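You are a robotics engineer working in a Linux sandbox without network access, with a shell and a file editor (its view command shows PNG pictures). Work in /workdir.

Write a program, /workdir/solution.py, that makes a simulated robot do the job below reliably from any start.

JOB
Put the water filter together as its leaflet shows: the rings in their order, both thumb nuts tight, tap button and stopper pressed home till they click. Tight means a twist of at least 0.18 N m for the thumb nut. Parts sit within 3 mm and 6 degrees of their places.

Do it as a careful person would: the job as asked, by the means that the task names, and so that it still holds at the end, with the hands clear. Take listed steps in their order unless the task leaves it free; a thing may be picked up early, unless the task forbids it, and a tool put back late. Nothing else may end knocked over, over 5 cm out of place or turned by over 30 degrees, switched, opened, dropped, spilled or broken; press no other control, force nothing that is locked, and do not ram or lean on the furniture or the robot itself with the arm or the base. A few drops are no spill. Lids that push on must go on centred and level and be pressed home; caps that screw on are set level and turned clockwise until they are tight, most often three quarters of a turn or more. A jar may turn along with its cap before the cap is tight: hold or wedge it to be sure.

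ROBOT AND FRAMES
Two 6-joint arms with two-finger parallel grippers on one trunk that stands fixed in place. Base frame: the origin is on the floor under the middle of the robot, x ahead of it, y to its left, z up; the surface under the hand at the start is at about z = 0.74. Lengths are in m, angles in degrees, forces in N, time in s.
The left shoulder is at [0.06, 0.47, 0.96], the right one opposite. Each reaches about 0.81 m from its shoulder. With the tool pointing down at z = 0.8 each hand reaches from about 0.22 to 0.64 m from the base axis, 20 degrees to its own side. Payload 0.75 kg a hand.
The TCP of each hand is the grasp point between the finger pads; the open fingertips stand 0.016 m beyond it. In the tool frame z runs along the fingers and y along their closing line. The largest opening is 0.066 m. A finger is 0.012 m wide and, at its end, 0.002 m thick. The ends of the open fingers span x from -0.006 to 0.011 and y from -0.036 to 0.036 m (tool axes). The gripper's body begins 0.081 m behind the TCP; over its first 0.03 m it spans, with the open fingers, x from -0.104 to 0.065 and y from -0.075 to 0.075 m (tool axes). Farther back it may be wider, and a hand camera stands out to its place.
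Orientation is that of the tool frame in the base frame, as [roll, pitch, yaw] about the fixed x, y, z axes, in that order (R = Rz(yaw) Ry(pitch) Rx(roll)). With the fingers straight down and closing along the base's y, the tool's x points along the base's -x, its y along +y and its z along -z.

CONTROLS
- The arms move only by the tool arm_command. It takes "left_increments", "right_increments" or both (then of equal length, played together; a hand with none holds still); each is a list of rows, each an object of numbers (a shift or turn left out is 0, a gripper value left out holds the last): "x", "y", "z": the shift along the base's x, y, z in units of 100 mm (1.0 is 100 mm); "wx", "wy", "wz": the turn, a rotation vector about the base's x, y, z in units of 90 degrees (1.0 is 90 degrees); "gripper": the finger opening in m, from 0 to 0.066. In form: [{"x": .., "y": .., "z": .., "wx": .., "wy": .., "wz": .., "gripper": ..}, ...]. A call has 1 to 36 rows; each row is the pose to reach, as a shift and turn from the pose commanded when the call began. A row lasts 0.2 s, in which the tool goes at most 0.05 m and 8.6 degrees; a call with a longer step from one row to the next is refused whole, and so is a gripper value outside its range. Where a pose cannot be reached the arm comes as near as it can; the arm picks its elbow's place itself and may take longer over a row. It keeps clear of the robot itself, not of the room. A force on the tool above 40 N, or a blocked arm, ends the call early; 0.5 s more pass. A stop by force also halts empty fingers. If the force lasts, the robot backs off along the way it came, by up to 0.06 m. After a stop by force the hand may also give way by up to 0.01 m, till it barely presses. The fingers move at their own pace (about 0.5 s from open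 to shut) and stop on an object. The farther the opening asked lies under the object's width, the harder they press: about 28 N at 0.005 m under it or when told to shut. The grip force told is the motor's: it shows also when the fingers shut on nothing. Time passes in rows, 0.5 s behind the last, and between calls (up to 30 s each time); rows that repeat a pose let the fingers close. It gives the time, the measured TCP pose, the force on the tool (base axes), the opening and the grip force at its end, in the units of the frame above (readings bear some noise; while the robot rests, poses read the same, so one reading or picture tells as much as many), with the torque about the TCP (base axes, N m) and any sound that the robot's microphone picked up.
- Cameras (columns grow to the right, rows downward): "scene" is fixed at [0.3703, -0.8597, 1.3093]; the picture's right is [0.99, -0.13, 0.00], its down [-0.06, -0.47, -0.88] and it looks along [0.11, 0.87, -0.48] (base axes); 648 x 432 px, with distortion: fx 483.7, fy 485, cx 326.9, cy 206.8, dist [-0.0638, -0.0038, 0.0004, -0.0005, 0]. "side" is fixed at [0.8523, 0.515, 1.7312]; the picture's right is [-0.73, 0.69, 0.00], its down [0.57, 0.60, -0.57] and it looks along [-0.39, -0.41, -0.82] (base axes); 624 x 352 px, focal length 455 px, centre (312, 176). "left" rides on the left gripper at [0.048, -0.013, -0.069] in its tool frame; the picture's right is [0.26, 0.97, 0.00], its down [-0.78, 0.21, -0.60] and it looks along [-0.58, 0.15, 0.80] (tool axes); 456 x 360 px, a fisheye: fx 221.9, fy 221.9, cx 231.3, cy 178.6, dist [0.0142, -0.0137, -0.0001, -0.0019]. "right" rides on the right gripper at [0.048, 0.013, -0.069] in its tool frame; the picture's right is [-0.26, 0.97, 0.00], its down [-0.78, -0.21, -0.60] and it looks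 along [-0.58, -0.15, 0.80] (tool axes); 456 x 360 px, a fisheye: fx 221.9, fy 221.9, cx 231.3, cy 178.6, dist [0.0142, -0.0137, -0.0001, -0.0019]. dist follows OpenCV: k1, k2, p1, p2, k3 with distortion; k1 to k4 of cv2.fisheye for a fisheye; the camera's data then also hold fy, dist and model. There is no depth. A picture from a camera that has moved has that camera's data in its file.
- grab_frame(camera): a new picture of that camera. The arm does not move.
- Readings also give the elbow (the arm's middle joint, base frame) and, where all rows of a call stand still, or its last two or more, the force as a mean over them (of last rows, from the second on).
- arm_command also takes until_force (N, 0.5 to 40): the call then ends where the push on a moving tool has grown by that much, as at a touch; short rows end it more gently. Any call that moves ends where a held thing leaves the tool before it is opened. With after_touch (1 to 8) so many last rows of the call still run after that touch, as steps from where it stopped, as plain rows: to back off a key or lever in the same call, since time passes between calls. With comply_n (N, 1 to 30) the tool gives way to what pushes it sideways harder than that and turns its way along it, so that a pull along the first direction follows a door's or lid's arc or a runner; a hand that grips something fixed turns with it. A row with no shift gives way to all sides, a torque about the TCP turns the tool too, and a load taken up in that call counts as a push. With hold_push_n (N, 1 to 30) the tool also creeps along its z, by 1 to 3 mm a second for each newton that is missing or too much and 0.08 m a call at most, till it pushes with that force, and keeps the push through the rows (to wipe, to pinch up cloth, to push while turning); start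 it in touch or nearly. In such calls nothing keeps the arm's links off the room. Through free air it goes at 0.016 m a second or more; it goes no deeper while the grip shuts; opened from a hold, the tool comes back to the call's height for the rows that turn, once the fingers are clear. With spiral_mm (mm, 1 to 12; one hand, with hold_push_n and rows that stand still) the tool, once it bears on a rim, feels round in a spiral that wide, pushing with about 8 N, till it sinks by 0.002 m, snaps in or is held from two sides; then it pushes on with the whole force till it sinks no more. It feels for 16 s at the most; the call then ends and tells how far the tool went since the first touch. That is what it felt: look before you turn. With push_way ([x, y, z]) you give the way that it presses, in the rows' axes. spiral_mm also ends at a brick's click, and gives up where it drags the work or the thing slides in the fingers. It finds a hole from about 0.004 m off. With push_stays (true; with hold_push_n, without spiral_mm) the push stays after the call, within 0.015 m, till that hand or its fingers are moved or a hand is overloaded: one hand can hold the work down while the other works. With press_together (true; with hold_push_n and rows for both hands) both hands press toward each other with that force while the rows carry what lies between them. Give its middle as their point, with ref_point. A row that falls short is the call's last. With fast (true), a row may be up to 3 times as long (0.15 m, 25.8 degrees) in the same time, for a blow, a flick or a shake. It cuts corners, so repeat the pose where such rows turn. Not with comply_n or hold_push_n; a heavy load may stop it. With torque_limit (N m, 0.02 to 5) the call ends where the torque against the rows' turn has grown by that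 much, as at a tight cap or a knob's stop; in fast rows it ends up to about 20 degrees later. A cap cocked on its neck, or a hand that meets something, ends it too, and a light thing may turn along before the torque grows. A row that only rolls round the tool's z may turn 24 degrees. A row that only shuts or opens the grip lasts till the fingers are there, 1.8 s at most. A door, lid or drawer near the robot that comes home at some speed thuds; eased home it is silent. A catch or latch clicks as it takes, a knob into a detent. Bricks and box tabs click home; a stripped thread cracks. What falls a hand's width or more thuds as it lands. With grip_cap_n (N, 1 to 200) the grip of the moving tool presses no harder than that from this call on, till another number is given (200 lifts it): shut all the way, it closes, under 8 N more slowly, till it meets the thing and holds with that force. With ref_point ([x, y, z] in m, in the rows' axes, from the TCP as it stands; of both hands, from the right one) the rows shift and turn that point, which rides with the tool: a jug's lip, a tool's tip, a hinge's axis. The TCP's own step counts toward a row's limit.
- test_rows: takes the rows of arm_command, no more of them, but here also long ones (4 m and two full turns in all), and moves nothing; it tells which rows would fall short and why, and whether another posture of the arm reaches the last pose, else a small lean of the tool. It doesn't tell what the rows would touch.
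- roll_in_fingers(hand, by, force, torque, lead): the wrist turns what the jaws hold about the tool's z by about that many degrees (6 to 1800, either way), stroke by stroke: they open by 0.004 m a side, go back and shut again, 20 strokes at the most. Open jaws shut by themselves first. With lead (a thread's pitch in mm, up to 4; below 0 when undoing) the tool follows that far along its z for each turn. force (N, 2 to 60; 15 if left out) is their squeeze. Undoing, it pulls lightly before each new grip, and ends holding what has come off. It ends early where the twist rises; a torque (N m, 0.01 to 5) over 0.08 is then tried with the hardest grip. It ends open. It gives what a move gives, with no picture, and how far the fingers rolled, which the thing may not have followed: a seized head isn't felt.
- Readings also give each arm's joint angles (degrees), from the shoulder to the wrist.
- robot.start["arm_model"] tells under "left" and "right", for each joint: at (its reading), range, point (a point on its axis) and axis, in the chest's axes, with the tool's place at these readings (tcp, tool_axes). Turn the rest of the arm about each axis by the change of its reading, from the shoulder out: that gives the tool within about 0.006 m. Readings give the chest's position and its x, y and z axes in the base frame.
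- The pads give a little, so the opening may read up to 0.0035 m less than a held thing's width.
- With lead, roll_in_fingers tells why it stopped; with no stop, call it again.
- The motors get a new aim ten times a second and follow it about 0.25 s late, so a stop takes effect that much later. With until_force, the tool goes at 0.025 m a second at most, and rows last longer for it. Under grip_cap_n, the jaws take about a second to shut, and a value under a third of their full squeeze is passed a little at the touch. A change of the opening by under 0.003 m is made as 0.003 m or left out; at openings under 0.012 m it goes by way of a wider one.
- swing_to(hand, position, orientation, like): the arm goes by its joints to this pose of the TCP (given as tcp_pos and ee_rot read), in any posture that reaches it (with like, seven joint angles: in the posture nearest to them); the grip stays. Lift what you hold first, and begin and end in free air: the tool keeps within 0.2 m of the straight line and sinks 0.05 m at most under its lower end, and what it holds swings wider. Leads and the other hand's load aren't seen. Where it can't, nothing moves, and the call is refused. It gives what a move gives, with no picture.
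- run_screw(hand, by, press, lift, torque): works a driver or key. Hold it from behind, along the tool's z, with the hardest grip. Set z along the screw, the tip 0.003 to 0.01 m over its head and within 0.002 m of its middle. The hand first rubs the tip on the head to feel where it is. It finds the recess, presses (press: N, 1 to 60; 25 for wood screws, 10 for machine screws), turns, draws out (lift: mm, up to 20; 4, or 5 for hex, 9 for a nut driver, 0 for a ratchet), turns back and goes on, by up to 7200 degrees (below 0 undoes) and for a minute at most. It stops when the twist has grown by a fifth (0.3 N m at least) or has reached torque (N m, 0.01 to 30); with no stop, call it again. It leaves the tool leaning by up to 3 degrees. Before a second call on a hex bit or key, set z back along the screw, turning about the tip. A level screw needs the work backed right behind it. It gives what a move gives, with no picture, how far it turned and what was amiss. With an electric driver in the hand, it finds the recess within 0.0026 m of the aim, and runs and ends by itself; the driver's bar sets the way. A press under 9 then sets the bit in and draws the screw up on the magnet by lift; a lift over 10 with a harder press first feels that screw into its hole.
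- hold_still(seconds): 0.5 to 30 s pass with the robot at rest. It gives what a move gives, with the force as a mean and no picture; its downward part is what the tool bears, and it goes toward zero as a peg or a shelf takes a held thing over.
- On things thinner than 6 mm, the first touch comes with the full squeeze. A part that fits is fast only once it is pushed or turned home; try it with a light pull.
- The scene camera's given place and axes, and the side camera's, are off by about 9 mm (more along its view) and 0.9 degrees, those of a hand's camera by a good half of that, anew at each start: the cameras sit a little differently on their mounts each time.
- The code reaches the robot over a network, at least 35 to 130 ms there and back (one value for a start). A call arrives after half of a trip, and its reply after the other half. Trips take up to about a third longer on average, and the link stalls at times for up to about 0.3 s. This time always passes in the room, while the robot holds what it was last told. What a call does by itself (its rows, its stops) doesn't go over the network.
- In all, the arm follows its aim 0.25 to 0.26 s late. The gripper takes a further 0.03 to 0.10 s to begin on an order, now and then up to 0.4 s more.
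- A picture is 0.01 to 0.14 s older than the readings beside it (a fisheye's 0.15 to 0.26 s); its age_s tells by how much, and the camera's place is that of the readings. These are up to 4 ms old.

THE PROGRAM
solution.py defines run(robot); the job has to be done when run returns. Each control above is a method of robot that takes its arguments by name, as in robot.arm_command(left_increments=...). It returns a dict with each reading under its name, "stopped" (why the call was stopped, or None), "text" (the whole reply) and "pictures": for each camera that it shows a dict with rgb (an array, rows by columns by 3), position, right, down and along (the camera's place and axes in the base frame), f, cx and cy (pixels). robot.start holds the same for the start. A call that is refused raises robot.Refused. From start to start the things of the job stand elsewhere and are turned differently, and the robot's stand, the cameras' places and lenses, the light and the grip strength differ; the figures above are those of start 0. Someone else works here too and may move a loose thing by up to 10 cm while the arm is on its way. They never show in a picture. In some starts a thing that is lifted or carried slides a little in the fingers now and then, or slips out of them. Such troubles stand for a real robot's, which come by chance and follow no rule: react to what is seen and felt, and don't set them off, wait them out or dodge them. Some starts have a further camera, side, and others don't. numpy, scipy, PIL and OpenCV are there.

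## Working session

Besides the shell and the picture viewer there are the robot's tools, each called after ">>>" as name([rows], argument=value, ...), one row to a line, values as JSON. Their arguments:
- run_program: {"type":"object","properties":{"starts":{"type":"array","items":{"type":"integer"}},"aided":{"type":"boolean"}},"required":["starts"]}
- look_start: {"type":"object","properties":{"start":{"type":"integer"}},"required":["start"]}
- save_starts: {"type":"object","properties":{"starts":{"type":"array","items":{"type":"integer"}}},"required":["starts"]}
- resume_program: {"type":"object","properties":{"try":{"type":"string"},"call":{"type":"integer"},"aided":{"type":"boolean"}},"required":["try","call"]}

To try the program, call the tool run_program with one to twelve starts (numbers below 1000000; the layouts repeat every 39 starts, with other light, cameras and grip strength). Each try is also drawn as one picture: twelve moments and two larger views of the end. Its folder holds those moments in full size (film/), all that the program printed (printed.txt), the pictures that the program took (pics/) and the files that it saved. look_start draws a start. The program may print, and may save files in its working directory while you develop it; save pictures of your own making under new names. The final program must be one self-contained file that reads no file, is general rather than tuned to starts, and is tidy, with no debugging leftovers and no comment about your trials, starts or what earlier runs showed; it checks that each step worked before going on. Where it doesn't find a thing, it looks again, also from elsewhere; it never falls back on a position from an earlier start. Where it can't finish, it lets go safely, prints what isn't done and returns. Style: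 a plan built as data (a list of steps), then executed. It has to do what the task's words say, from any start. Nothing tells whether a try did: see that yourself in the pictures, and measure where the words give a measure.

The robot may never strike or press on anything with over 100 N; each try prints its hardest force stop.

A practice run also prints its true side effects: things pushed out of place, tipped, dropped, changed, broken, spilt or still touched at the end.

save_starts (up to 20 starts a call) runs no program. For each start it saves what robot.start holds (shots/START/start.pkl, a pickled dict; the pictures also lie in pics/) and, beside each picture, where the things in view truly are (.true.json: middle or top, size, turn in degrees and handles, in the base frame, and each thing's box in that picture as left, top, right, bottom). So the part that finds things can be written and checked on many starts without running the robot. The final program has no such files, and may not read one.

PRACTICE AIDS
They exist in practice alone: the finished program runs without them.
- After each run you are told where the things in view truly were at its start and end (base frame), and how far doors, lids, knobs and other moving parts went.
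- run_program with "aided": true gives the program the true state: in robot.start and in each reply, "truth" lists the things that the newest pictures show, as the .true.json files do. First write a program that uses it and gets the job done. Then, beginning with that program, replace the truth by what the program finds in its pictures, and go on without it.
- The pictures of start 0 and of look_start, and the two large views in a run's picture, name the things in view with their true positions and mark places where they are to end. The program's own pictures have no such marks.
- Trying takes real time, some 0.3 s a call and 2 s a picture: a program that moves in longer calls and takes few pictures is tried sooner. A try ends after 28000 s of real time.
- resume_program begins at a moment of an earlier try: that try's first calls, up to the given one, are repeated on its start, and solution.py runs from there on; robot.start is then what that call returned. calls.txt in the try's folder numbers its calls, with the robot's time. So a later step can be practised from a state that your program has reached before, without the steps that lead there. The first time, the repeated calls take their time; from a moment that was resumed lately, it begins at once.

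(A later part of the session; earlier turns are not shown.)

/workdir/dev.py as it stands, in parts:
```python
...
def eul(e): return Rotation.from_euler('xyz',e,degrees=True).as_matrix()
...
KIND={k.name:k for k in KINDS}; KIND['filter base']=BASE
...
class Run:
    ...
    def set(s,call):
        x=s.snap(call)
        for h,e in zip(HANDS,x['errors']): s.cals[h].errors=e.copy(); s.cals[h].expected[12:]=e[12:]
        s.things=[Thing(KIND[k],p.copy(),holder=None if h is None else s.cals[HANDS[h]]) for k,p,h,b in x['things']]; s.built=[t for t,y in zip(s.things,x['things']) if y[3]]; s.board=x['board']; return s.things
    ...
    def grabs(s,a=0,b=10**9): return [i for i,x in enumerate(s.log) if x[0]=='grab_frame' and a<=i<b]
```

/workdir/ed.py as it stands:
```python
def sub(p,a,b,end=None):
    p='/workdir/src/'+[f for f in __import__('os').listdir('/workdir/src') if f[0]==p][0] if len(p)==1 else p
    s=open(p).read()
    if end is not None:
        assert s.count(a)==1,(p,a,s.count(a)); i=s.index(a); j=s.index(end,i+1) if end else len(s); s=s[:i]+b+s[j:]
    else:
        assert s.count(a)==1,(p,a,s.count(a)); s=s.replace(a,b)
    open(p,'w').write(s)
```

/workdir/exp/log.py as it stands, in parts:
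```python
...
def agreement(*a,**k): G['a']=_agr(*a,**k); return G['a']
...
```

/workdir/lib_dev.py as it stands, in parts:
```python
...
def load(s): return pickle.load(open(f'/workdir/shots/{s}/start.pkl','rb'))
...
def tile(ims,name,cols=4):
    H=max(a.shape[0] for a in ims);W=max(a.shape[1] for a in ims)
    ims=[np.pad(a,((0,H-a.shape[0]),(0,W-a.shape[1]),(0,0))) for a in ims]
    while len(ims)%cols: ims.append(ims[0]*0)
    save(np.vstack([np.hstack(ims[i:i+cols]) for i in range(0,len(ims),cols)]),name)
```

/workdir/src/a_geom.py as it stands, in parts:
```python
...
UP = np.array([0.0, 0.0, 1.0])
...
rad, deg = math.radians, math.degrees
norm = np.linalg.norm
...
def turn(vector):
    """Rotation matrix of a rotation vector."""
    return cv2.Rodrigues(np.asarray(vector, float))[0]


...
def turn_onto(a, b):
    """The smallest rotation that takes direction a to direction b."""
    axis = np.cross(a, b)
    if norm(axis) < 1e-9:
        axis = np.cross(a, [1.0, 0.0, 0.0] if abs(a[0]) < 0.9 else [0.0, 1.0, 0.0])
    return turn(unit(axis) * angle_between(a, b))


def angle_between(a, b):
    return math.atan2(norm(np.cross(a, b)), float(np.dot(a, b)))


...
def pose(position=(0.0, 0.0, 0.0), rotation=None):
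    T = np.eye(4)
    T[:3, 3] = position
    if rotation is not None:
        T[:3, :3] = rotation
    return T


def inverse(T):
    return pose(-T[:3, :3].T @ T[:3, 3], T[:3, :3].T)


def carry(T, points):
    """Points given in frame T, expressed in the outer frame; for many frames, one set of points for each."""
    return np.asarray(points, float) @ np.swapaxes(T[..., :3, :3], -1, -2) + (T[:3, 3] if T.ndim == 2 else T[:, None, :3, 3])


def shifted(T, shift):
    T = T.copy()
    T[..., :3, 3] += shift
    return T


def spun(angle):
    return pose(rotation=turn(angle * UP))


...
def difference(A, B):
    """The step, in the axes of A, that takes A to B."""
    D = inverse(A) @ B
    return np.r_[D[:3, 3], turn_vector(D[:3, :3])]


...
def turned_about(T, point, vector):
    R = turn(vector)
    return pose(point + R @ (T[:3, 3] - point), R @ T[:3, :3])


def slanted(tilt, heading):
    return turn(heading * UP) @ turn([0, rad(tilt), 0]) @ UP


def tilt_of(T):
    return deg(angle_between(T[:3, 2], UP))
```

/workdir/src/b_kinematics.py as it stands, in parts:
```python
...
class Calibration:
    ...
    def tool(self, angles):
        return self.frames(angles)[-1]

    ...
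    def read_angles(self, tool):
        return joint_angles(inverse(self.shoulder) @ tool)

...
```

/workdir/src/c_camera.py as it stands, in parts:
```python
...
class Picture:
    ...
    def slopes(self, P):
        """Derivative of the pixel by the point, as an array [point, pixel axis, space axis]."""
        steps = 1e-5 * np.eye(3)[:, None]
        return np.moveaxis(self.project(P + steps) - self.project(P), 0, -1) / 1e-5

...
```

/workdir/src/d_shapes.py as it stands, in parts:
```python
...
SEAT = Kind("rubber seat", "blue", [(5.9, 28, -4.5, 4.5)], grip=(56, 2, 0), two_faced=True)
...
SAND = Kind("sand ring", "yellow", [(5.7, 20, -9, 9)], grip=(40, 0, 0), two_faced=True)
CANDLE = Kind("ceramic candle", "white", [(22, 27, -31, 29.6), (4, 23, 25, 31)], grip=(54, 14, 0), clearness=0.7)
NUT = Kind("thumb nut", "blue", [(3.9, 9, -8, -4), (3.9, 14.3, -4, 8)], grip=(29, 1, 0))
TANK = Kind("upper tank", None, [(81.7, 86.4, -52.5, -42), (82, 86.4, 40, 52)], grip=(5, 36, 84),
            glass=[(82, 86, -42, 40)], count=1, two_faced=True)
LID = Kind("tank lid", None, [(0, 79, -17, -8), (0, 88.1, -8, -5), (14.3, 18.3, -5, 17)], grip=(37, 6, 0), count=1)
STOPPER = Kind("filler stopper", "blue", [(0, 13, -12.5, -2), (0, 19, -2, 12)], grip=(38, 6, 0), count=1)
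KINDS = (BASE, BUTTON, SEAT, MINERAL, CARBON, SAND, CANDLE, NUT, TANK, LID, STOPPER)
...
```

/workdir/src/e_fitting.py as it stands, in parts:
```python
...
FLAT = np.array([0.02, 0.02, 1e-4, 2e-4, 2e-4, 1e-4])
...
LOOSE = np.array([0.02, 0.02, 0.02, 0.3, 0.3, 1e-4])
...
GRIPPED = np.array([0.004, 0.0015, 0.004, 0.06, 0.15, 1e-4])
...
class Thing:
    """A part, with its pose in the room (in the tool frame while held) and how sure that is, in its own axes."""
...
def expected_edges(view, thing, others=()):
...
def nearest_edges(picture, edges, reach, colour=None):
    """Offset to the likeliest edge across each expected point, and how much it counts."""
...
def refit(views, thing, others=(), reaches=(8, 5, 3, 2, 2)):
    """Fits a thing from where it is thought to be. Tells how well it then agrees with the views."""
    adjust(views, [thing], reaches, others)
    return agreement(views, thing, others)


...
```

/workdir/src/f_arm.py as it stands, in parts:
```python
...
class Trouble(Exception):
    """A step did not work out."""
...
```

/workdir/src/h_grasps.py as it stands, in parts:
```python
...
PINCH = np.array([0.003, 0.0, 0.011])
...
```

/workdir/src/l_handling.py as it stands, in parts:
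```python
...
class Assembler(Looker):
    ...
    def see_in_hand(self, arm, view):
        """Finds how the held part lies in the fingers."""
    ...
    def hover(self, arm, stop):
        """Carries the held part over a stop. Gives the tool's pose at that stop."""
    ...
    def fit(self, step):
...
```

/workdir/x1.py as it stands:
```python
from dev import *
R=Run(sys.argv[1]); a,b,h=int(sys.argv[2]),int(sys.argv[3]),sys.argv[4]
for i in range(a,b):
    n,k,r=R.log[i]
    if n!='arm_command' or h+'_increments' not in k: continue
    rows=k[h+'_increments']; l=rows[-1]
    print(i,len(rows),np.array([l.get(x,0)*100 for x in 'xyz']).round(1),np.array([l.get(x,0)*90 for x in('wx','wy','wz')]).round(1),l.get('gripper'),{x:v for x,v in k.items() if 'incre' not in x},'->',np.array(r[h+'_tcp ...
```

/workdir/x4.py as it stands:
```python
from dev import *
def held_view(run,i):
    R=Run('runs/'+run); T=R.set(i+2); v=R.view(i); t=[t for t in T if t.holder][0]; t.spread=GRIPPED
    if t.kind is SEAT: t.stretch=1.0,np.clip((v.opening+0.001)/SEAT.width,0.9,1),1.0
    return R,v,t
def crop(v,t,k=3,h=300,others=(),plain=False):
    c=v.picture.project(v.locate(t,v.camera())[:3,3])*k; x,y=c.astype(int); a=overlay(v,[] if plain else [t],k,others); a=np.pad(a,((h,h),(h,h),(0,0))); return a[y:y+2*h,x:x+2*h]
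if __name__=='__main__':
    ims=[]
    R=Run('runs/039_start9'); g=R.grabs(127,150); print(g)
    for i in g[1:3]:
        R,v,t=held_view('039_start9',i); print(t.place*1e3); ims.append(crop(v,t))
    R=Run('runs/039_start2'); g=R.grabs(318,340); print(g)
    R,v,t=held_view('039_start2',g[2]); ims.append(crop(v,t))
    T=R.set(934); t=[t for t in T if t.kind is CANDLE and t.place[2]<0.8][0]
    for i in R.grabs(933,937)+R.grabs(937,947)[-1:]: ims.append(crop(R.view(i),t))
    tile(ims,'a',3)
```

View /workdir/v/a.png

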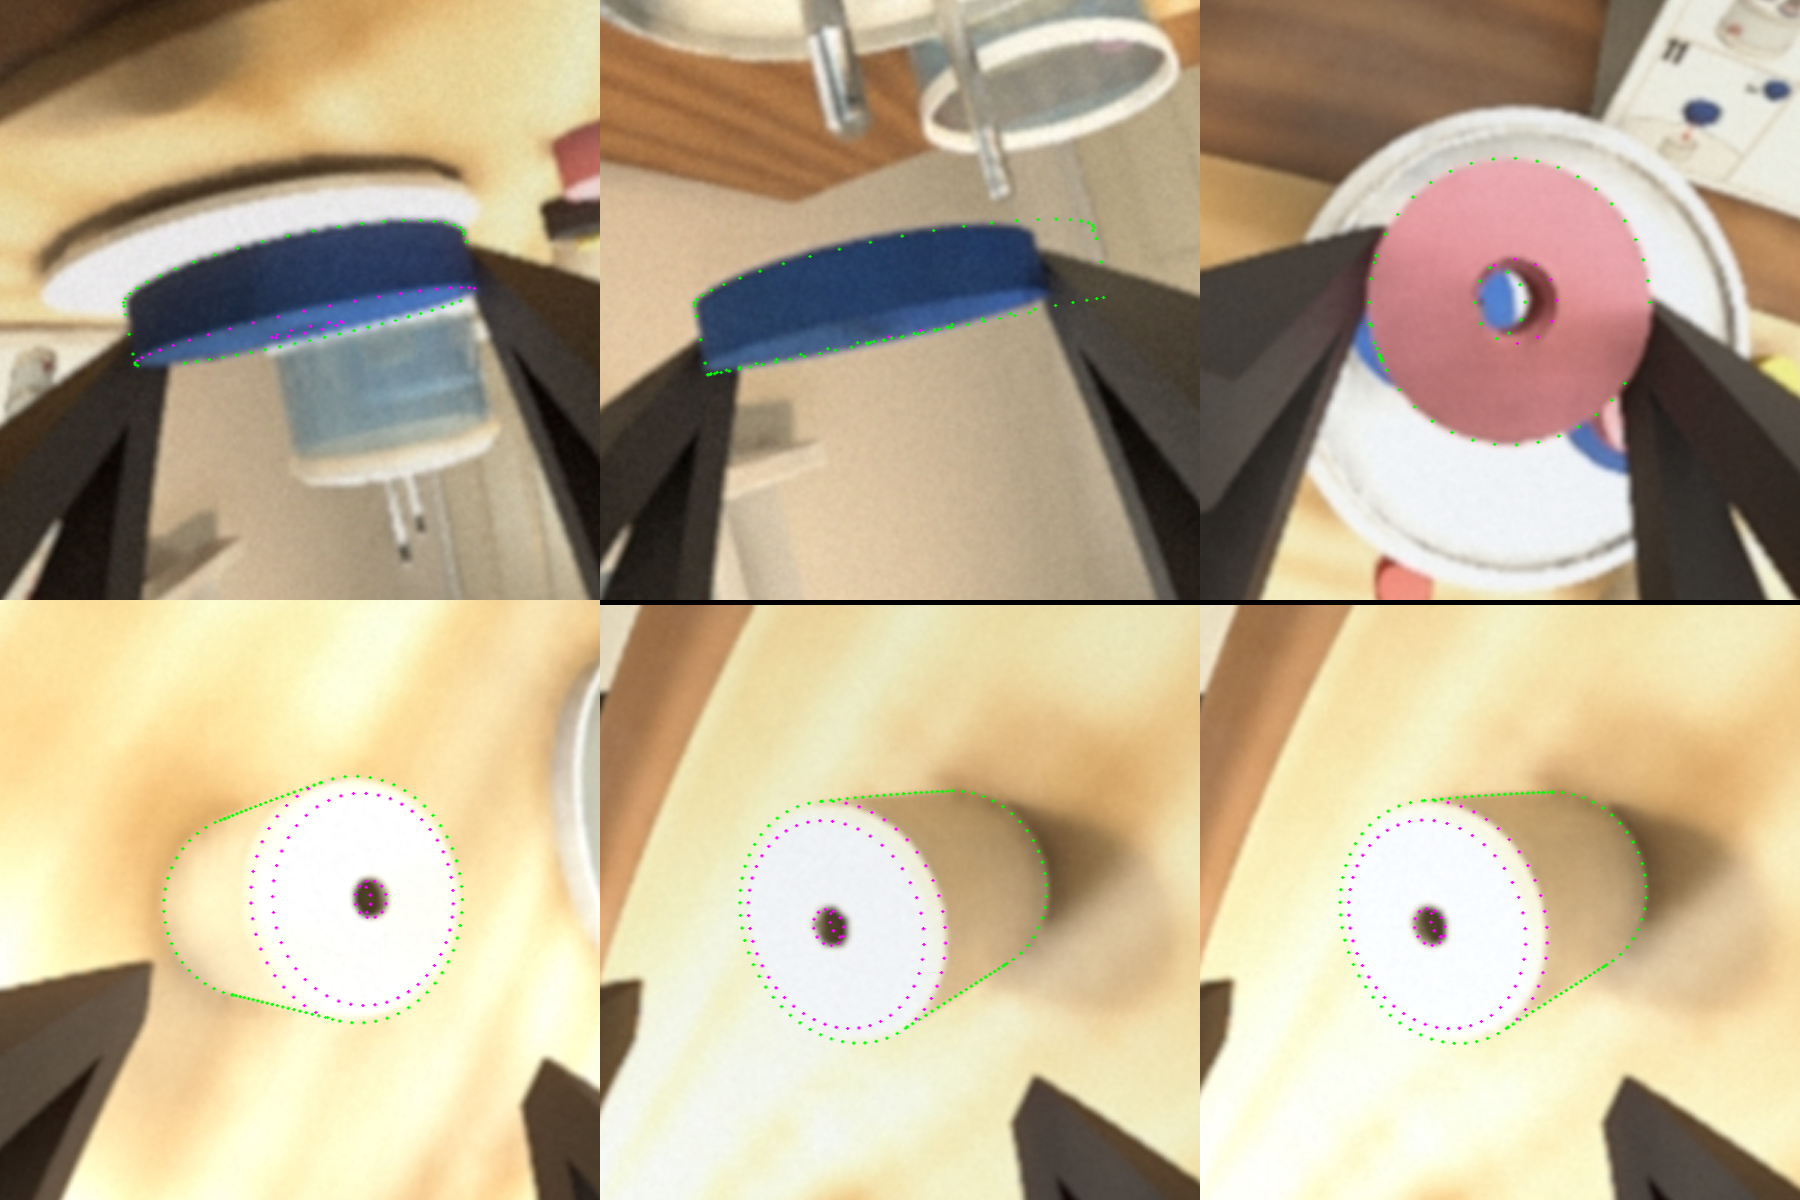

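```bash
cd /workdir; cat w1.py; python w1.py runs/039_start2 344 354 left; python w1.py runs/039_start2 380 390 left;  sed -n '/^fit .313/,/^fit .*carbon/p' runs/039_start2/out.txt | cut -c1-150 | grep -E "lower|plan_move|XX|=check"; python x1.py runs/039_start2 344 353 left | cut -c80-
```

```text
from dev import *
run,a,b,h=sys.argv[1],int(sys.argv[2]),int(sys.argv[3]),sys.argv[4]
R=Run(run); R.set(a); c=R.cals[h]
base=R.built[0]
rods=carry(base.pose,[[0,.039,.216],[0,-.039,.216]])
for i in range(a,b):
    n,k,r=R.log[i]
    if h+'_tcp_pos' not in r: print(i,n); continue
    q=c.read_angles(pose(r[h+'_tcp_pos'],eul(r[h+'_ee_rot']))); T=c.tool(q); p=carry(T,PINCH); rod=min(rods,key=lambda x:norm(x-p))
    rows=k.get(h+'_increments',[])
    print(i,len(rows),{x:y for x,y in k.items() if 'incr' not in x},'g',rows[-1].get('gripper') if rows else '','pinch',((p-rod)*1e3).round(1),'yaw %.0f'%deg(math.atan2(T[1,1],T[0,1])),'ytilt %.1f'%deg(math.asin(T[2,1])),'op %.1f'%(r[h+'_opening']*1e3),'F',r[h+'_force'],'q',np.degrees(q).round(0),'t %.0f'%r['time'])
344 1 {'hold_push_n': 3.0, 'push_way': [-0.0, -0.0, -1.0]} g None pinch [ 0.1  0.2 17.1] yaw -90 ytilt 4.1 op 39.1 F [12.8, -12.8, 3.3] q [-47.  33.  61.  20.  61. 121.] t 637
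345 1 {'hold_push_n': 3.0, 'push_way': [-0.0, -0.0, -1.0]} g None pinch [-0.5  0.6 14.3] yaw -90 ytilt 3.9 op 39.1 F [13.1, -12.7, 2.2] q [-47.  33.  61.  20.  60. 121.] t 638
346 grab_frame
347 8 {'hold_push_n': 3.0, 'push_way': [-0.0, -0.0, -1.0]} g None pinch [-0.3  0.1 -4.1] yaw -90 ytilt 4.3 op 39.1 F [9.4, -10.0, 2.3] q [-47.  33.  65.  21.  56. 119.] t 641
348 8 {'hold_push_n': 3.0, 'push_way': [-0.0, -0.0, -1.0]} g None pinch [ -0.4  -0.  -20.3] yaw -91 ytilt 4.9 op 39.1 F [5.2, -4.6, 2.7] q [-47.  33.  68.  22.  52. 117.] t 643
349 8 {'hold_push_n': 3.0, 'push_way': [-0.0, -0.0, -1.0]} g None pinch [ -0.3  -0.2 -25.7] yaw -91 ytilt 5.0 op 39.1 F [-1.5, 0.7, 3.7] q [-47.  33.  69.  23.  51. 117.] t 645
350 8 {'hold_push_n': 3.0, 'push_way': [-0.0, -0.0, -1.0]} g None pinch [ -0.4  -0.1 -26.9] yaw -91 ytilt 5.1 op 39.1 F [2.8, -4.2, 6.3] q [-47.  33.  70.  23.  51. 116.] t 647
351 2 {} g None pinch [ -0.1  -0.2 -27.1] yaw -91 ytilt 5.1 op 39.1 F [6.6, -8.0, 6.0] q [-47.  33.  70.  23.  50. 116.] t 648
352 8 {} g None pinch [ 0.   1.5 21. ] yaw -91 ytilt 5.0 op 39.1 F [-0.9, 0.0, -5.7] q [-47.  31.  64.  21.  57. 120.] t 650
353 3 {} g None pinch [ 0.6 -0.5 31.9] yaw -92 ytilt 5.1 op 39.1 F [-11.5, 12.0, -5.4] q [-47.  31.  62.  20.  59. 122.] t 652
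380 1 {'hold_push_n': 3.0, 'push_way': [-0.0, -0.0, -1.0]} g None pinch [-0.8 -0.2 15.1] yaw -78 ytilt 3.8 op 39.1 F [14.8, -16.9, 1.9] q [-49.  38.  52.  24.  70. 109.] t 679
381 grab_frame
382 8 {'hold_push_n': 3.0, 'push_way': [-0.0, -0.0, -1.0]} g None pinch [-1.2  0.7 -5.4] yaw -78 ytilt 4.0 op 39.1 F [12.3, -14.0, 2.3] q [-49.  37.  57.  25.  66. 107.] t 681
383 8 {'hold_push_n': 3.0, 'push_way': [-0.0, -0.0, -1.0]} g None pinch [ -1.2   1.1 -22.9] yaw -79 ytilt 4.3 op 39.1 F [8.2, -8.2, 3.3] q [-49.  37.  60.  26.  62. 105.] t 683
384 8 {'hold_push_n': 3.0, 'push_way': [-0.0, -0.0, -1.0]} g None pinch [ -1.    1.3 -36.9] yaw -79 ytilt 4.7 op 39.1 F [7.2, -8.9, 4.9] q [-49.  37.  63.  27.  59. 103.] t 686
385 8 {'hold_push_n': 3.0, 'push_way': [-0.0, -0.0, -1.0]} g None pinch [ -0.9   1.3 -40.4] yaw -79 ytilt 4.9 op 39.1 F [4.1, -6.5, 5.3] q [-49.  37.  64.  28.  58. 103.] t 688
386 8 {'hold_push_n': 3.0, 'push_way': [-0.0, -0.0, -1.0]} g None pinch [ -0.8   1.2 -41.7] yaw -79 ytilt 5.0 op 39.1 F [2.0, -1.1, 4.7] q [-49.  38.  64.  28.  58. 103.] t 690
387 8 {'hold_push_n': 3.0, 'push_way': [-0.0, -0.0, -1.0]} g None pinch [ -0.9   1.  -42.4] yaw -79 ytilt 5.0 op 39.1 F [3.4, -3.6, 5.5] q [-49.  38.  64.  28.  58. 102.] t 692
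388 2 {} g None pinch [ -1.    1.1 -42.3] yaw -79 ytilt 5.0 op 39.1 F [5.7, -4.6, -1.6] q [-49.  38.  64.  28.  58. 102.] t 693
389 9 {} g None pinch [-0.8  1.6 27.2] yaw -79 ytilt 5.1 op 39.1 F [-0.3, 1.0, -6.5] q [-49.  36.  55.  25.  68. 109.] t 695
  =plan_move left lean30 c0.4 ->FINAL  
  =lower 0.03719  
  =lower 0.02184  
  =lower 0.03368  
  =lower 0.07609  
  =lower 0.01596  
  =lower 0.02838  
  =lower 0.0776  
  =lower 0.07772  
  =lower 0.07764  
  XX fit Trouble the mineral ring does not go on
    =lower 0.01917  
  =plan_move left lean24 c1.0 ->FINAL  
  =lower 0.0002541  
  =check  1 miss[0.8 0.1 0. ] a0.86 true[1.3, -6.8, -0.4]t0 
-1.0]} -> [512.1  71.2 993. ] F [12.8, -12.8, 3.3] M [0.09, 0.12, -0.04] 39.1 
-1.0]} -> [511.5  71.6 990.1] F [13.1, -12.7, 2.2] M [0.1, 0.15, -0.08] 39.1 
-1.0]} -> [511.7  71.6 971.7] F [9.4, -10.0, 2.3] M [0.08, 0.15, -0.06] 39.1 
-1.0]} -> [511.7  72.  955.5] F [5.2, -4.6, 2.7] M [0.07, 0.13, -0.07] 39.1 
-1.0]} -> [511.8  72.1 950. ] F [-1.5, 0.7, 3.7] M [0.08, -0.08, -0.09] 39.1 
-1.0]} -> [511.7  72.2 948.8] F [2.8, -4.2, 6.3] M [0.17, -0.01, -0.09] 39.1 
-8.0, 6.0] M [0.29, 0.23, 0.0] 39.1 
 0.0, -5.7] M [-0.09, -0.12, 0.04] 39.1 
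```

```bash
cd /workdir; cat > x5.py <<'E'
from dev import *
import copy
def inspections(runs):
    out=[]
    for run in runs:
        R=Run(run)
        for n,s in enumerate(R.snaps[:-1]):
            if s['name']=='inspect' and s['thing'][0][0] in ('ceramic candle','upper tank','tank lid'):
                kind,P=s['thing'][0]; g=R.grabs(s['call'],R.snaps[n+1]['call'])[:2]; T=R.set(s['call']); V=[R.view(i) for i in g]
                if not V: continue
                V=copy.deepcopy(V); out.append((run[5:],V,Thing(KIND[kind],P.copy()),[t for t in T if norm(t.place-P[:3,3])>0.005 and not t.holder]))
    return out
if __name__=='__main__':
    I=inspections(sorted(glob.glob('runs/03[89]*'))); seen={}
    rng=np.random.default_rng(0)
    def agr(views,thing,others,lo,span):
        found,total=0,4
        for view in views:
            e=expected_edges(view,thing,others)
            if e:
                tol=max(1.0, 7e-4*np.median(norm(e.slopes[:,:3],axis=1))); off,w=nearest_edges(view.picture,e,round(2*tol),thing.kind.colour)
                w=(w/e.share*8/span).clip(0,1)*e.share
                found+=w@np.exp(-(off/tol)**2); total+=e.share.sum()
        return found/total
    for run,V,t,others in I:
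        key=run,tuple((t.place*50).round())
        if key in seen: continue
        seen[key]=1; t.spread=FLAT if tilt_of(t.pose)<1 and t.kind is CANDLE else LOOSE; refit(V,t,others)
        N=[]
        for k in range(6):
            u=replace(t,pose=shifted(t.pose,slanted(90,rng.uniform(0,7))*rng.uniform(0.02,0.05)),spread=LOOSE); refit(V,u,others)
            if norm(u.place-t.place)>0.004: N.append([agr(V,u,others,2.5,s) for s in (8,4,2)])
        print(run,t.kind.name[:7],np.array([agr(V,t,others,2.5,s) for s in (8,4,2)]),'single',np.array([min(agr([v],t,others,2.5,s) for v in V) for s in (8,4,2)]),'neg',np.max(N,0))
E
python x5.py
```

```text
038_start2 ceramic [0.32 0.38 0.4 ] single [0.3  0.37 0.39] neg [0.11 0.13 0.14]
038_start2 ceramic [0.3  0.35 0.37] single [0.27 0.32 0.34] neg [0.07 0.08 0.1 ]
038_start20 ceramic [0.39 0.44 0.46] single [0.38 0.43 0.45] neg [0.12 0.13 0.14]
038_start20 ceramic [0.32 0.37 0.4 ] single [0.3  0.35 0.39] neg [0.09 0.1  0.12]
038_start3 ceramic [0.33 0.38 0.41] single [0.3  0.34 0.37] neg [0.08 0.1  0.13]
038_start3 ceramic [0.29 0.34 0.35] single [0.26 0.31 0.34] neg [0.11 0.12 0.14]
038_start7 ceramic [0.32 0.39 0.42] single [0.24 0.32 0.36] neg [0.08 0.09 0.1 ]
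038_start7 ceramic [0.27 0.33 0.37] single [0.25 0.31 0.35] neg [0.08 0.09 0.1 ]
038_start9 ceramic [0.36 0.4  0.42] single [0.34 0.38 0.4 ] neg [0.08 0.1  0.12]
038_start9 ceramic [0.37 0.42 0.43] single [0.35 0.41 0.42] neg [0.1  0.12 0.13]
038_start9 ceramic [0.34 0.39 0.41] single [0.3  0.36 0.38] neg [0.1  0.12 0.14]
039_start0 ceramic [0.35 0.4  0.43] single [0.24 0.29 0.32] neg [0.08 0.09 0.1 ]
039_start0 ceramic [0.41 0.44 0.45] single [0.27 0.32 0.34] neg [0.1  0.11 0.12]
039_start0 upper t [0.65 0.68 0.69] single [0.64 0.67 0.68] neg [0.27 0.29 0.3 ]
039_start0 tank li [0.62 0.63 0.64] single [0.53 0.53 0.54] neg [0.1  0.1  0.11]
039_start2 ceramic [0.31 0.37 0.4 ] single [0.28 0.35 0.39] neg [0.1  0.11 0.13]
039_start2 ceramic [0.31 0.37 0.4 ] single [0.28 0.33 0.34] neg [0.09 0.11 0.11]
039_start2 ceramic [0.06 0.07 0.07] single [0.06 0.06 0.06] neg [0.23 0.24 0.25]
039_start2 ceramic [0.16 0.17 0.17] single [0.06 0.07 0.08] neg [0.2  0.23 0.25]
039_start2 ceramic [0.01 0.03 0.05] single [0.01 0.03 0.05] neg [0.17 0.18 0.18]
039_start2 ceramic [0.07 0.08 0.08] single [0.05 0.06 0.06] neg [0.21 0.23 0.24]
039_start2 ceramic [0.01 0.03 0.05] single [0. 0. 0.] neg [0.05 0.08 0.11]
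039_start2 ceramic [0.34 0.38 0.39] single [0.34 0.37 0.39] neg [0.41 0.42 0.43]
039_start20 ceramic [0.38 0.44 0.48] single [0.37 0.43 0.47] neg [0.09 0.1  0.11]
039_start20 ceramic [0.35 0.39 0.41] single [0.34 0.38 0.39] neg [0.07 0.09 0.1 ]
039_start20 upper t [0.64 0.65 0.66] single [0.62 0.64 0.65] neg [0.14 0.16 0.18]
039_start20 tank li [0.73 0.74 0.75] single [0.7  0.71 0.71] neg [0.15 0.15 0.16]
```

```bash
cd /workdir; python - <<'E'
from ed import sub
sub('e','GRIPPED = np.array([0.004, 0.0015, 0.004, 0.06, 0.15, 1e-4])\n','''GRIPPED = np.array([0.004, 1e-4, 0.004, 1e-4, 1e-4, 1e-4])
PIVOTED = np.array([0.004, 1e-4, 0.004, 1e-4, 0.15, 1e-4])
TWISTED = np.array([0.004, 0.0015, 0.004, 0.06, 0.15, 1e-4])
''')
sub('l','''        held = inverse(move.tool) @ thing.pose
        thing.pose = held @ spun(math.atan2(-held[1, 0], held[1, 1]))
        thing.holder, thing.spread, arm.held = arm.calibration, GRIPPED, thing
''','''        thing.pose, thing.holder, arm.held = gripped(inverse(arm.tool) @ thing.pose, kind), arm.calibration, thing
''')
sub('l','''class Assembler(Looker):''','''def gripped(held, kind):
    """A part's pose in the tool frame once the pads have squared and centred it, with its y along their closing line."""
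    axis = held[:3, 2] * [1, abs(held[1, 2]) > 0.07, 1]
    R = turn_onto(UP, axis)
    R = R @ turn(math.atan2(-R[1, 0], R[1, 1]) * UP)
    return pose(held[:3, 3] * [1, kind.grip_radius > 0, 1], R)


class Assembler(Looker):''')
sub('l','''        """Finds how the held part lies in the fingers."""''','''        """Finds how the held part lies in the fingers: turned as before, unless the view clearly shows otherwise."""
        thing, down = arm.held, -arm.tool[2, :3] * [1, 0, 1]
        if thing.kind is SEAT:
            thing.stretch = 1.0, np.clip((arm.opening + 0.001) / SEAT.width, 0.9, 1.0), 1.0
        squared = gripped(thing.pose, thing.kind)
        guesses = [(0.0, GRIPPED, squared), (0.0 if thing.kind.grip_radius else 0.15, TWISTED, thing.pose)]
        guesses += [(0.05, PIVOTED, turned_about(squared, PINCH, [0, angle, 0])) for angle in (0, -0.25, 0.25, -0.5, 0.5)]
        fits = []
        for (doubt, spread, guess), slide in product(guesses, (0, 0.005)):
            trial = replace(thing, pose=shifted(guess, slide * down), spread=spread)
            score = refit([view], trial, (), (8, 5, 3, 3, 2))
            change = 0.4 * angle_between(trial.axis, thing.axis) + 8 * norm(trial.place - thing.place)
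            fits.append((score - doubt - change, score, trial.pose))
        _, score, thing.pose = max(fits, key=lambda fit: fit[0])
        if score < 0.3 or arm.opening < 0.5 * thing.kind.width:
            raise Trouble(f"the {thing.kind.name} does not lie well in the fingers")

''','    def hover(')
E
cat > w5.py <<'E'
from dev import *
import copy
def picks(runs):
    """all in-hand views of each pick up to the first lowering, with the pose that the grasp geometry gives"""
    out=[]
    for run in runs:
        R=Run(run)
        for n,s in enumerate(R.snaps):
            if s['name']=='pick':
                nx=[]
                for x in R.snaps[n+1:]:
                    if x['name'] in('lower','recover','pick'): break
                    if x['name']=='see_in_hand': nx.append(x)
                if not nx: continue
                c1=nx[0]['call']; R.set(s['call']); kind,P=s['thing'][0]
                V=[R.view(x['call']-1) for x in nx[:3] if R.log[x['call']-1][0]=='grab_frame']
                if not V: continue
                h=V[0].h; j=[k for k in range(s['call'],c1) if R.log[k][0]=='arm_command' and R.log[k][1].get(h+'_increments',[{}])[-1].get('gripper')==0][-1]
                r=R.log[j][2]; c=copy.deepcopy(R.cals[h]); T=c.tool(c.read_angles(pose(r[h+'_tcp_pos'],eul(r[h+'_ee_rot']))))
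                for v in V: v.calibration=c; v.known=(None,None); v.picture.smooth=None; v.truth=None
                out.append(dict(run=run[5:],kind=kind,views=V,raw=inverse(T)@P,tilt=tilt_of(P),call=c1))
    return out
if __name__=='__main__':
    P=picks(sorted(sum((glob.glob(f'runs/{a}*') for a in sys.argv[1:]),[]))); pickle.dump(P,open('v/picks.pkl','wb')); print(len(P))
E
cat > w6.py <<'E'
from dev import *
import types
P=pickle.load(open('v/picks.pkl','rb'))
def test(kind,name=None,show=False):
    E=[]
    for p in P:
        if p['kind']!=(name or kind.name): continue
        nom=gripped(p['raw'],kind); t=Thing(kind,nom.copy(),GRIPPED,p['views'][0].calibration); es=[]
        for v in p['views']:
            v.picture.smooth=cv2.GaussianBlur(v.picture.rgb.astype(np.float32),(0,0),0.7); T=v.calibration.tool(v.angles)
            try: Assembler.see_in_hand(None,types.SimpleNamespace(held=t,tool=T,opening=v.opening),v)
            except Trouble: print('trouble')
            R=nom[:3,:3]; d=difference(nom,t.pose); zz=kind.top if kind.name=="ceramic candle" else kind.bottom; top=R.T@(carry(t.pose,zz*UP)-carry(nom,zz*UP)); s=np.sign(R[0,0])
            es.append(np.r_[top*1e3*[s,s,1],np.degrees(d[3:5])*s,agreement([v],t)]); v.picture.smooth=None; v.picture.likenesses={}
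        E.append(es[0]); es=np.array(es)
        if show or abs(es[:,3:5]).max()>1.5 or np.ptp(es[:,:3],axis=0).max()>1.2 or es[:,5].min()<0.5: print('   ',p['run'],p['call'],v.h,'lean %.0f'%deg(math.atan2(-nom[0,2],-nom[2,2])),'tilt %.0f'%p['tilt'],*es.round(1))
    E=np.array(E); m=np.median(E,0); print(kind.name,len(E),'median',m,'mad',1.5*np.median(abs(E-m),0),'max',abs(E).max(0))
if __name__=='__main__':
    for k in [KINDS[int(i)] for i in sys.argv[1:]] or KINDS[1:]: test(k)
E
python w5.py 038 039; (python w6.py 1 2 3 4 > v/o1.txt &  python w6.py 5 6 7 8 9 10 > v/o2.txt; wait); cat v/o1.txt v/o2.txt
```

```text
109
    038_start0 93 left lean 6 tilt 0 [ 1.7 -0.1  1.8  0.   0.   0.6] [ 2.  -0.  -0.2  0.   0.   0.6] [ 1.8 -0.1 -0.5  0.   0.   0.5]
tap button 10 median [ 0.66 -0.03  1.04  0.    0.    0.62] mad [1.21 0.05 0.87 0.   0.   0.08] max [1.72 0.08 1.76 0.   0.   0.72]
rubber seat 17 median [-0.66 -0.07  0.64 -0.   -0.    0.81] mad [0.55 0.1  0.41 0.   0.   0.06] max [1.5  0.2  1.27 0.   0.   0.91]
    039_start20 281 right lean 30 tilt 0 [-1.  -0.   0.6  0.   0.   0.9] [-0.9 -0.  -1.2  0.   0.   0.9] [-0.9 -0.  -1.2  0.   0.   0.9]
mineral ring 17 median [-0.44 -0.06  0.74  0.    0.    0.81] mad [0.81 0.07 0.57 0.   0.   0.06] max [1.84 0.16 1.67 0.   0.   0.91]
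    039_start0 508 left lean 0 tilt 0 [-0.  -0.1  1.   0.   0.   0.6] [ 0.  -0.1  1.2  0.   0.   0.7] [ 0.1 -0.1 -1.3  0.   0.   0.7]
carbon ring 16 median [-0.11 -0.05  0.68 -0.   -0.    0.68] mad [0.71 0.06 0.44 0.   0.   0.07] max [2.01 0.15 1.76 0.   0.   0.88]
sand ring 16 median [-0.12 -0.04  0.62  0.    0.    0.83] mad [0.97 0.06 0.75 0.   0.   0.04] max [1.4  0.18 2.18 0.   0.   0.9 ]
    038_start3 657 left lean 24 tilt 2 [ 0.8 -0.2  0.9  0.   1.5  0.9] [ 1.  -0.3  0.8  0.   1.5  1. ] [ 0.8 -0.2  0.7  0.   1.5  0.9]
    039_start0 779 left lean 6 tilt 0 [-1.1 -0.1 -0.9  0.  -1.   0.7] [-0.1 -0.1  1.   0.  -0.3  0.7] [ 0.1 -0.2  1.1  0.  -0.3  0.7]
ceramic candle 15 median [-0.   -0.13  0.38  0.    0.    0.9 ] mad [0.91 0.09 0.13 0.   0.   0.06] max [1.58 0.24 0.93 0.   1.54 1.  ]
    038_start2 803 right lean -42 tilt 0 [-0.1 -0.   1.5  0.  -3.5  0.7] [-0.1 -0.   1.3  0.  -3.5  0.7] [-0.1 -0.   1.3  0.  -3.5  0.7]
    038_start20 881 right lean 30 tilt 0 [-0.5 -0.   0.3  0.   0.   0.8] [ 0.8 -0.   0.8  0.   0.   0.8] [ 0.9 -0.   0.9  0.   0.   0.8]
    039_start0 973 left lean 0 tilt 0 [ 0.4 -0.1  2.1  0.   0.   0.7] [ 1.8  0.   3.5 -0.   0.   0.7] [ 1.9  0.   3.8 -0.   0.   0.7]
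thumb nut 12 median [-0.28 -0.02  1.19  0.   -0.    0.73] mad [0.85 0.02 0.52 0.   0.   0.06] max [1.   0.05 3.43 0.   3.5  0.82]
    039_start0 1264 left lean 12 tilt 0 [-1.1 -5.6 -4.1 -3.8  0.3  0.8] [-1.  -6.2 -4.1 -4.1 -0.1  0.7] [-1.2 -6.3 -4.5 -4.1 -0.1  0.5]
    039_start20 1123 left lean 48 tilt 0 [ 2.2 -0.1 -0.7 -0.  -0.   0.4] [-1.  -2.9 -7.4 -1.4  0.2  0.3] [ 3.5 -3.7 -4.2 -2.9  2.6  0.5]
upper tank 2 median [ 0.57 -2.85 -2.38 -1.9   0.13  0.59] mad [2.45 4.17 2.59 2.85 0.2  0.25] max [2.2  5.63 4.1  3.8  0.26 0.75]
    039_start0 1322 right lean 48 tilt 0 [1.2 0.  0.7 0.  0.  0.8] [1.4 0.  0.7 0.  0.  0.8] [-2.6 -0.  -2.  -0.   4.   0.8]
tank lid 2 median [0.38 0.08 0.42 0.36 0.26 0.76] mad [1.25 0.05 0.34 0.54 0.4  0.01] max [1.21 0.12 0.65 0.73 0.53 0.76]
    039_start0 1393 right lean 48 tilt 8 [ 2.9 -0.   3.3 -0.   5.8  0.5] [ 0.   0.   2.7 -0.   5.8  0.4] [-1.6  0.   2.5 -0.   5.8  0.4]
    039_start20 1266 right lean 43 tilt 6 [0.  0.  2.2 0.  0.  0.4] [ 3.4 -0.   2.1  0.   0.   0.4] [0.9 0.  2.4 0.  0.  0.4]
filler stopper 2 median [ 1.48  0.01  2.73 -0.    2.88  0.42] mad [2.17 0.02 0.83 0.   4.33 0.09] max [2.93 0.02 3.28 0.   5.77 0.48]
```

```bash
cd /workdir; for s in 0 20; do sed -n '/^fit.*upper tank/,$p' runs/039_start$s/out.txt | cut -c1-150; done; cat > x6.py <<'E'
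from x4 import *
P=pickle.load(open('v/picks.pkl','rb')); ims=[]
for p in P:
    if p['kind']=='filler stopper':
        v=p['views'][0]; v.picture.smooth=cv2.GaussianBlur(v.picture.rgb.astype(np.float32),(0,0),0.7); t=Thing(STOPPER,gripped(p['raw'],STOPPER),GRIPPED,v.calibration); ims.append(crop(v,t,3,250))
        R=Run('runs/'+p['run']); s=[s for s in R.snaps if s['name']=='inspect' and s['thing'][0][0]=='filler stopper'][0]; R.set(s['call'])
        for i in R.grabs(s['call'])[:2]: ims.append(crop(R.view(i),Thing(STOPPER,s['thing'][0][1]),6,250))
tile(ims,'a',3)
E
python x6.py
```

```text
fit [1245 2389s] fit the upper tank 0
  search [1245 2389s] 
  =inspect upper tank[545.8, 429.1, 805.2]t0 from upper tank[546.0, 428.5, 805.2]t0 true[1.2, -1.1, -1.2]t0 
  =plan_move left lean12 c0.1 ->FINAL  
  pick [1249 2398s] upper tank[545.8, 429.1, 805.2]t0 left lean12 c0.1 ->FINAL
    =close_in 0.0008897 aside[-0.7 -0.2] 
    =see_in_hand  [  9.1 -80.8  50.8] ax[-11.9  -3.7] a0.77 op3.6 
  =see_in_hand  [  9.4 -80.6  50.8] ax[-12.   -4.1] a0.69 op3.7 
  =base_stands  True a0.49 
  line_up [1268 2425s] left fit the upper tank 0
    =close_in 0.0008187 aside[0.2 0.1] 
    =see_in_hand  [ 11.8 -80.7  49.1] ax[-11.3  -4.8] a0.50 op3.7 
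    =close_in 0.0008041 aside[0.  0.3] 
    =see_in_hand  [ 11.  -80.6  50.2] ax[-11.3  -4.6] a0.48 op3.7 
  =lower 0.002841  
  =check  1 miss[ 0.4 -0.8  0. ] a0.60 true[-0.6, -0.3, -0.8]t0 
fit [1302 2470s] fit the tank lid 0
  search [1302 2470s] 
  =inspect tank lid[444.8, -185.5, 768.4]t0 from tank lid[444.8, -185.3, 769.3]t0 true[-1.8, 0.5, 0.6]t0 
  =plan_move right lean48 c1.1 ->FINAL  
  pick [1306 2481s] tank lid[444.8, -185.5, 768.4]t0 right lean48 c1.1 ->FINAL
    =close_in -0.0004551 aside[0.5 0.5] 
    =see_in_hand  [ 8.8 -0.1 14.8] ax[-47.7   0.2] a0.80 op36.2 
  =see_in_hand  [ 9.2  0.1 14.2] ax[-47.4   0.3] a0.83 op36.2 
  =base_stands  False a0.00 
  find_base_again [1325 2511s] 
    =measure_base  True [433.8  98.2] -179.6 a0.51 
  line_up [1337 2545s] right fit the tank lid 0
    =close_in -0.001239 aside[ 1.7 -1.6] 
    =see_in_hand  [ 9.2  0.  18.5] ax[-44.  -0.] a0.83 op36.2 
    =close_in -0.0008338 aside[-1.1 -0.4] 
    =see_in_hand  [ 9.2  0.1 18.4] ax[-44.  -0.] a0.83 op36.2 
    =close_in 0.0004395 aside[-0.8 -0.2] 
    =see_in_hand  [ 9.2  0.1 18.4] ax[-44.  -0.] a0.83 op36.2 
  =lower -0.0001827  
  =check  1 miss[0.  0.8 0. ] a0.61 true[-1.2, -0.2, -0.5]t0 
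fit [1377 2613s] fit the filler stopper 0
  search [1377 2613s] 
  rec 0.5896 filler stopper[436.3, -58.0, 762.9]t8
  =inspect filler stopper[436.3, -58.0, 762.9]t8 from filler stopper[436.4, -57.8, 764.3]t0 true[-1.3, 0.0, 1.1]t0 
  =plan_move right lean41 c0.8 ->FINAL  
  pick [1381 2625s] filler stopper[436.3, -58.0, 762.9]t8 right lean41 c0.8 ->FINAL
    =close_in 0.0007643 aside[0.  0.7] 
    =see_in_hand  [ 5.7 -0.5 14.7] ax[-41.8  -3.3] a0.55 op38.4 
  =see_in_hand  [ 5.8 -0.6 15. ] ax[-42.2  -3.7] a0.56 op38.4 
  =base_stands  True a0.55 
  line_up [1395 2652s] right fit the filler stopper 0
    =close_in -0.0002454 aside[0.3 0.7] 
    =see_in_hand  [ 5.7 -0.8 15.2] ax[-42.   -3.8] a0.57 op38.4 
    =close_in 0.0008311 aside[0.2 0.2] 
    =see_in_hand  [ 5.7 -0.8 15.3] ax[-42.   -3.6] a0.56 op38.4 
  =lower 7.123e-05  
  XX check Trouble the filler stopper does not sit in its place
recover [1428 2702s] 
find_base_again [1431 2706s] 
  =measure_base  True [433.5  98.4] -179.8 a0.44 
fit [1448 2763s] fit the filler stopper 0
  search [1448 2763s] 
  rec 0.5822 filler stopper[433.0, 98.0, 1018.0]t9
  =inspect filler stopper[433.0, 98.0, 1018.0]t9 from filler stopper[433.3, 98.2, 1018.2]t7 true[-0.0, -0.0, 2.0]t0 
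  =check  0 miss[-0.5 -0.2  0. ] a0.53 true[-0.4, -0.3, -0.2]t0 
press [1459 2797s] press the filler stopper 0
  =close_in -0.0002719 aside[ 0.2 -0.6] 
  =lower 0.009367  
  !! 1480 snap None
recover [1483 2833s] 
cpu 152.54
fit [1104 2116s] fit the upper tank 0
  search [1104 2116s] 
  =inspect upper tank[609.7, 241.5, 805.1]t0 from upper tank[610.0, 241.6, 805.0]t0 true[-0.7, 1.5, -1.1]t0 
  =plan_move left lean48 c1.3 ->FINAL  
  pick [1108 2124s] upper tank[609.7, 241.5, 805.1]t0 left lean48 c1.3 ->FINAL
    =close_in -0.001546 aside[-0.5 -0.6] 
    =see_in_hand  [ 34.  -83.4  34.6] ax[-47.6  -0.3] a0.48 op4.6 
  =see_in_hand  [ 37.6 -80.7  38.2] ax[-46.6  -3.7] a0.70 op4.6 
  =base_stands  False a0.00 
  find_base_again [1128 2156s] 
    =measure_base  True [537.1 -41.9] -178.7 a0.52 
  line_up [1139 2184s] left fit the upper tank 0
    =close_in 0.0007645 aside[0.3 0.6] 
    =see_in_hand  [ 35.1 -83.8  35.7] ax[-44.5  -1.2] a0.47 op4.2 
    =close_in -0.0001776 aside[-0.3 -0.3] 
    =see_in_hand  [ 35.  -81.4  40.1] ax[-44.1  -3.1] a0.56 op4.2 
    =close_in 0.0009397 aside[0.5 0.2] 
    =see_in_hand  [ 35.  -81.3  40.2] ax[-43.9  -3.2] a0.57 op4.2 
  =lower 0.0009906  
  =check  1 miss[ 0.2 -0.7  0. ] a0.55 true[-0.3, 2.6, -0.7]t0 
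fit [1185 2254s] fit the tank lid 0
  search [1185 2254s] 
  =inspect tank lid[533.2, -332.5, 769.3]t0 from tank lid[533.5, -332.2, 769.6]t0 true[-0.2, 1.5, -0.3]t0 
  =plan_move right lean36 c0.9 ->FINAL  
  pick [1190 2269s] tank lid[533.2, -332.5, 769.3]t0 right lean36 c0.9 ->FINAL
    =close_in 0.000257 aside[-0.3 -0. ] 
    =see_in_hand  [ 8.   0.1 17.5] ax[-35.8   0.7] a0.76 op36.5 
  =see_in_hand  [ 8.4 -0.  17.3] ax[-35.6   0.6] a0.82 op36.5 
  =base_stands  False a0.00 
  find_base_again [1207 2294s] 
    =measure_base  True [537.2 -41.9] -178.8 a0.56 
  line_up [1223 2334s] right fit the tank lid 0
    =close_in 0.0006598 aside[-0.7 -0. ] 
    =see_in_hand  [ 8.5 -0.  17.2] ax[-35.6   0.5] a0.82 op36.5 
  =lower -0.0001148  
  =check  1 miss[-0.6  0.7  0. ] a0.61 true[-0.8, 1.9, -0.3]t0 
fit [1245 2374s] fit the filler stopper 0
  search [1245 2374s] 
  rec 0.5674 filler stopper[480.8, -178.1, 763.2]t6
  =inspect filler stopper[480.8, -178.1, 763.2]t6 from filler stopper[481.9, -177.9, 764.4]t0 true[0.2, 2.1, 0.8]t0 
  =plan_move right lean43 c0.9 ->FINAL  
  pick [1251 2396s] filler stopper[480.8, -178.1, 763.2]t6 right lean43 c0.9 ->FINAL
    =close_in 0.0005151 aside[-1.1  0.3] 
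    =see_in_hand  [ 5.3 -0.6 14.8] ax[-44.5   4.8] a0.52 op39.1 
  =see_in_hand  [ 7.6  0.1 11.5] ax[-44.6   4.3] a0.52 op39.1 
  =base_stands  True a0.61 
  line_up [1268 2423s] right fit the filler stopper 0
    =close_in 0.0001031 aside[-0.2  0.4] 
    =see_in_hand  [ 5.3 -0.3 15.1] ax[-43.9   4.4] a0.56 op39.1 
    =close_in -0.0008543 aside[ 0.3 -0.2] 
    =see_in_hand  [ 5.3 -0.5 15.1] ax[-43.9   4.3] a0.54 op39.1 
  =lower 9.501e-05  
  =check  1 miss[-1.2 -1.   0. ] a0.56 true[1.4, 3.9, -0.3]t0 
press [1293 2451s] press the filler stopper 0
  =close_in -0.002437 aside[ 0.1 -0.3] 
  =lower 0.01103  
  !! 1314 snap None
recover [1318 2480s] 
cpu 132.41
```

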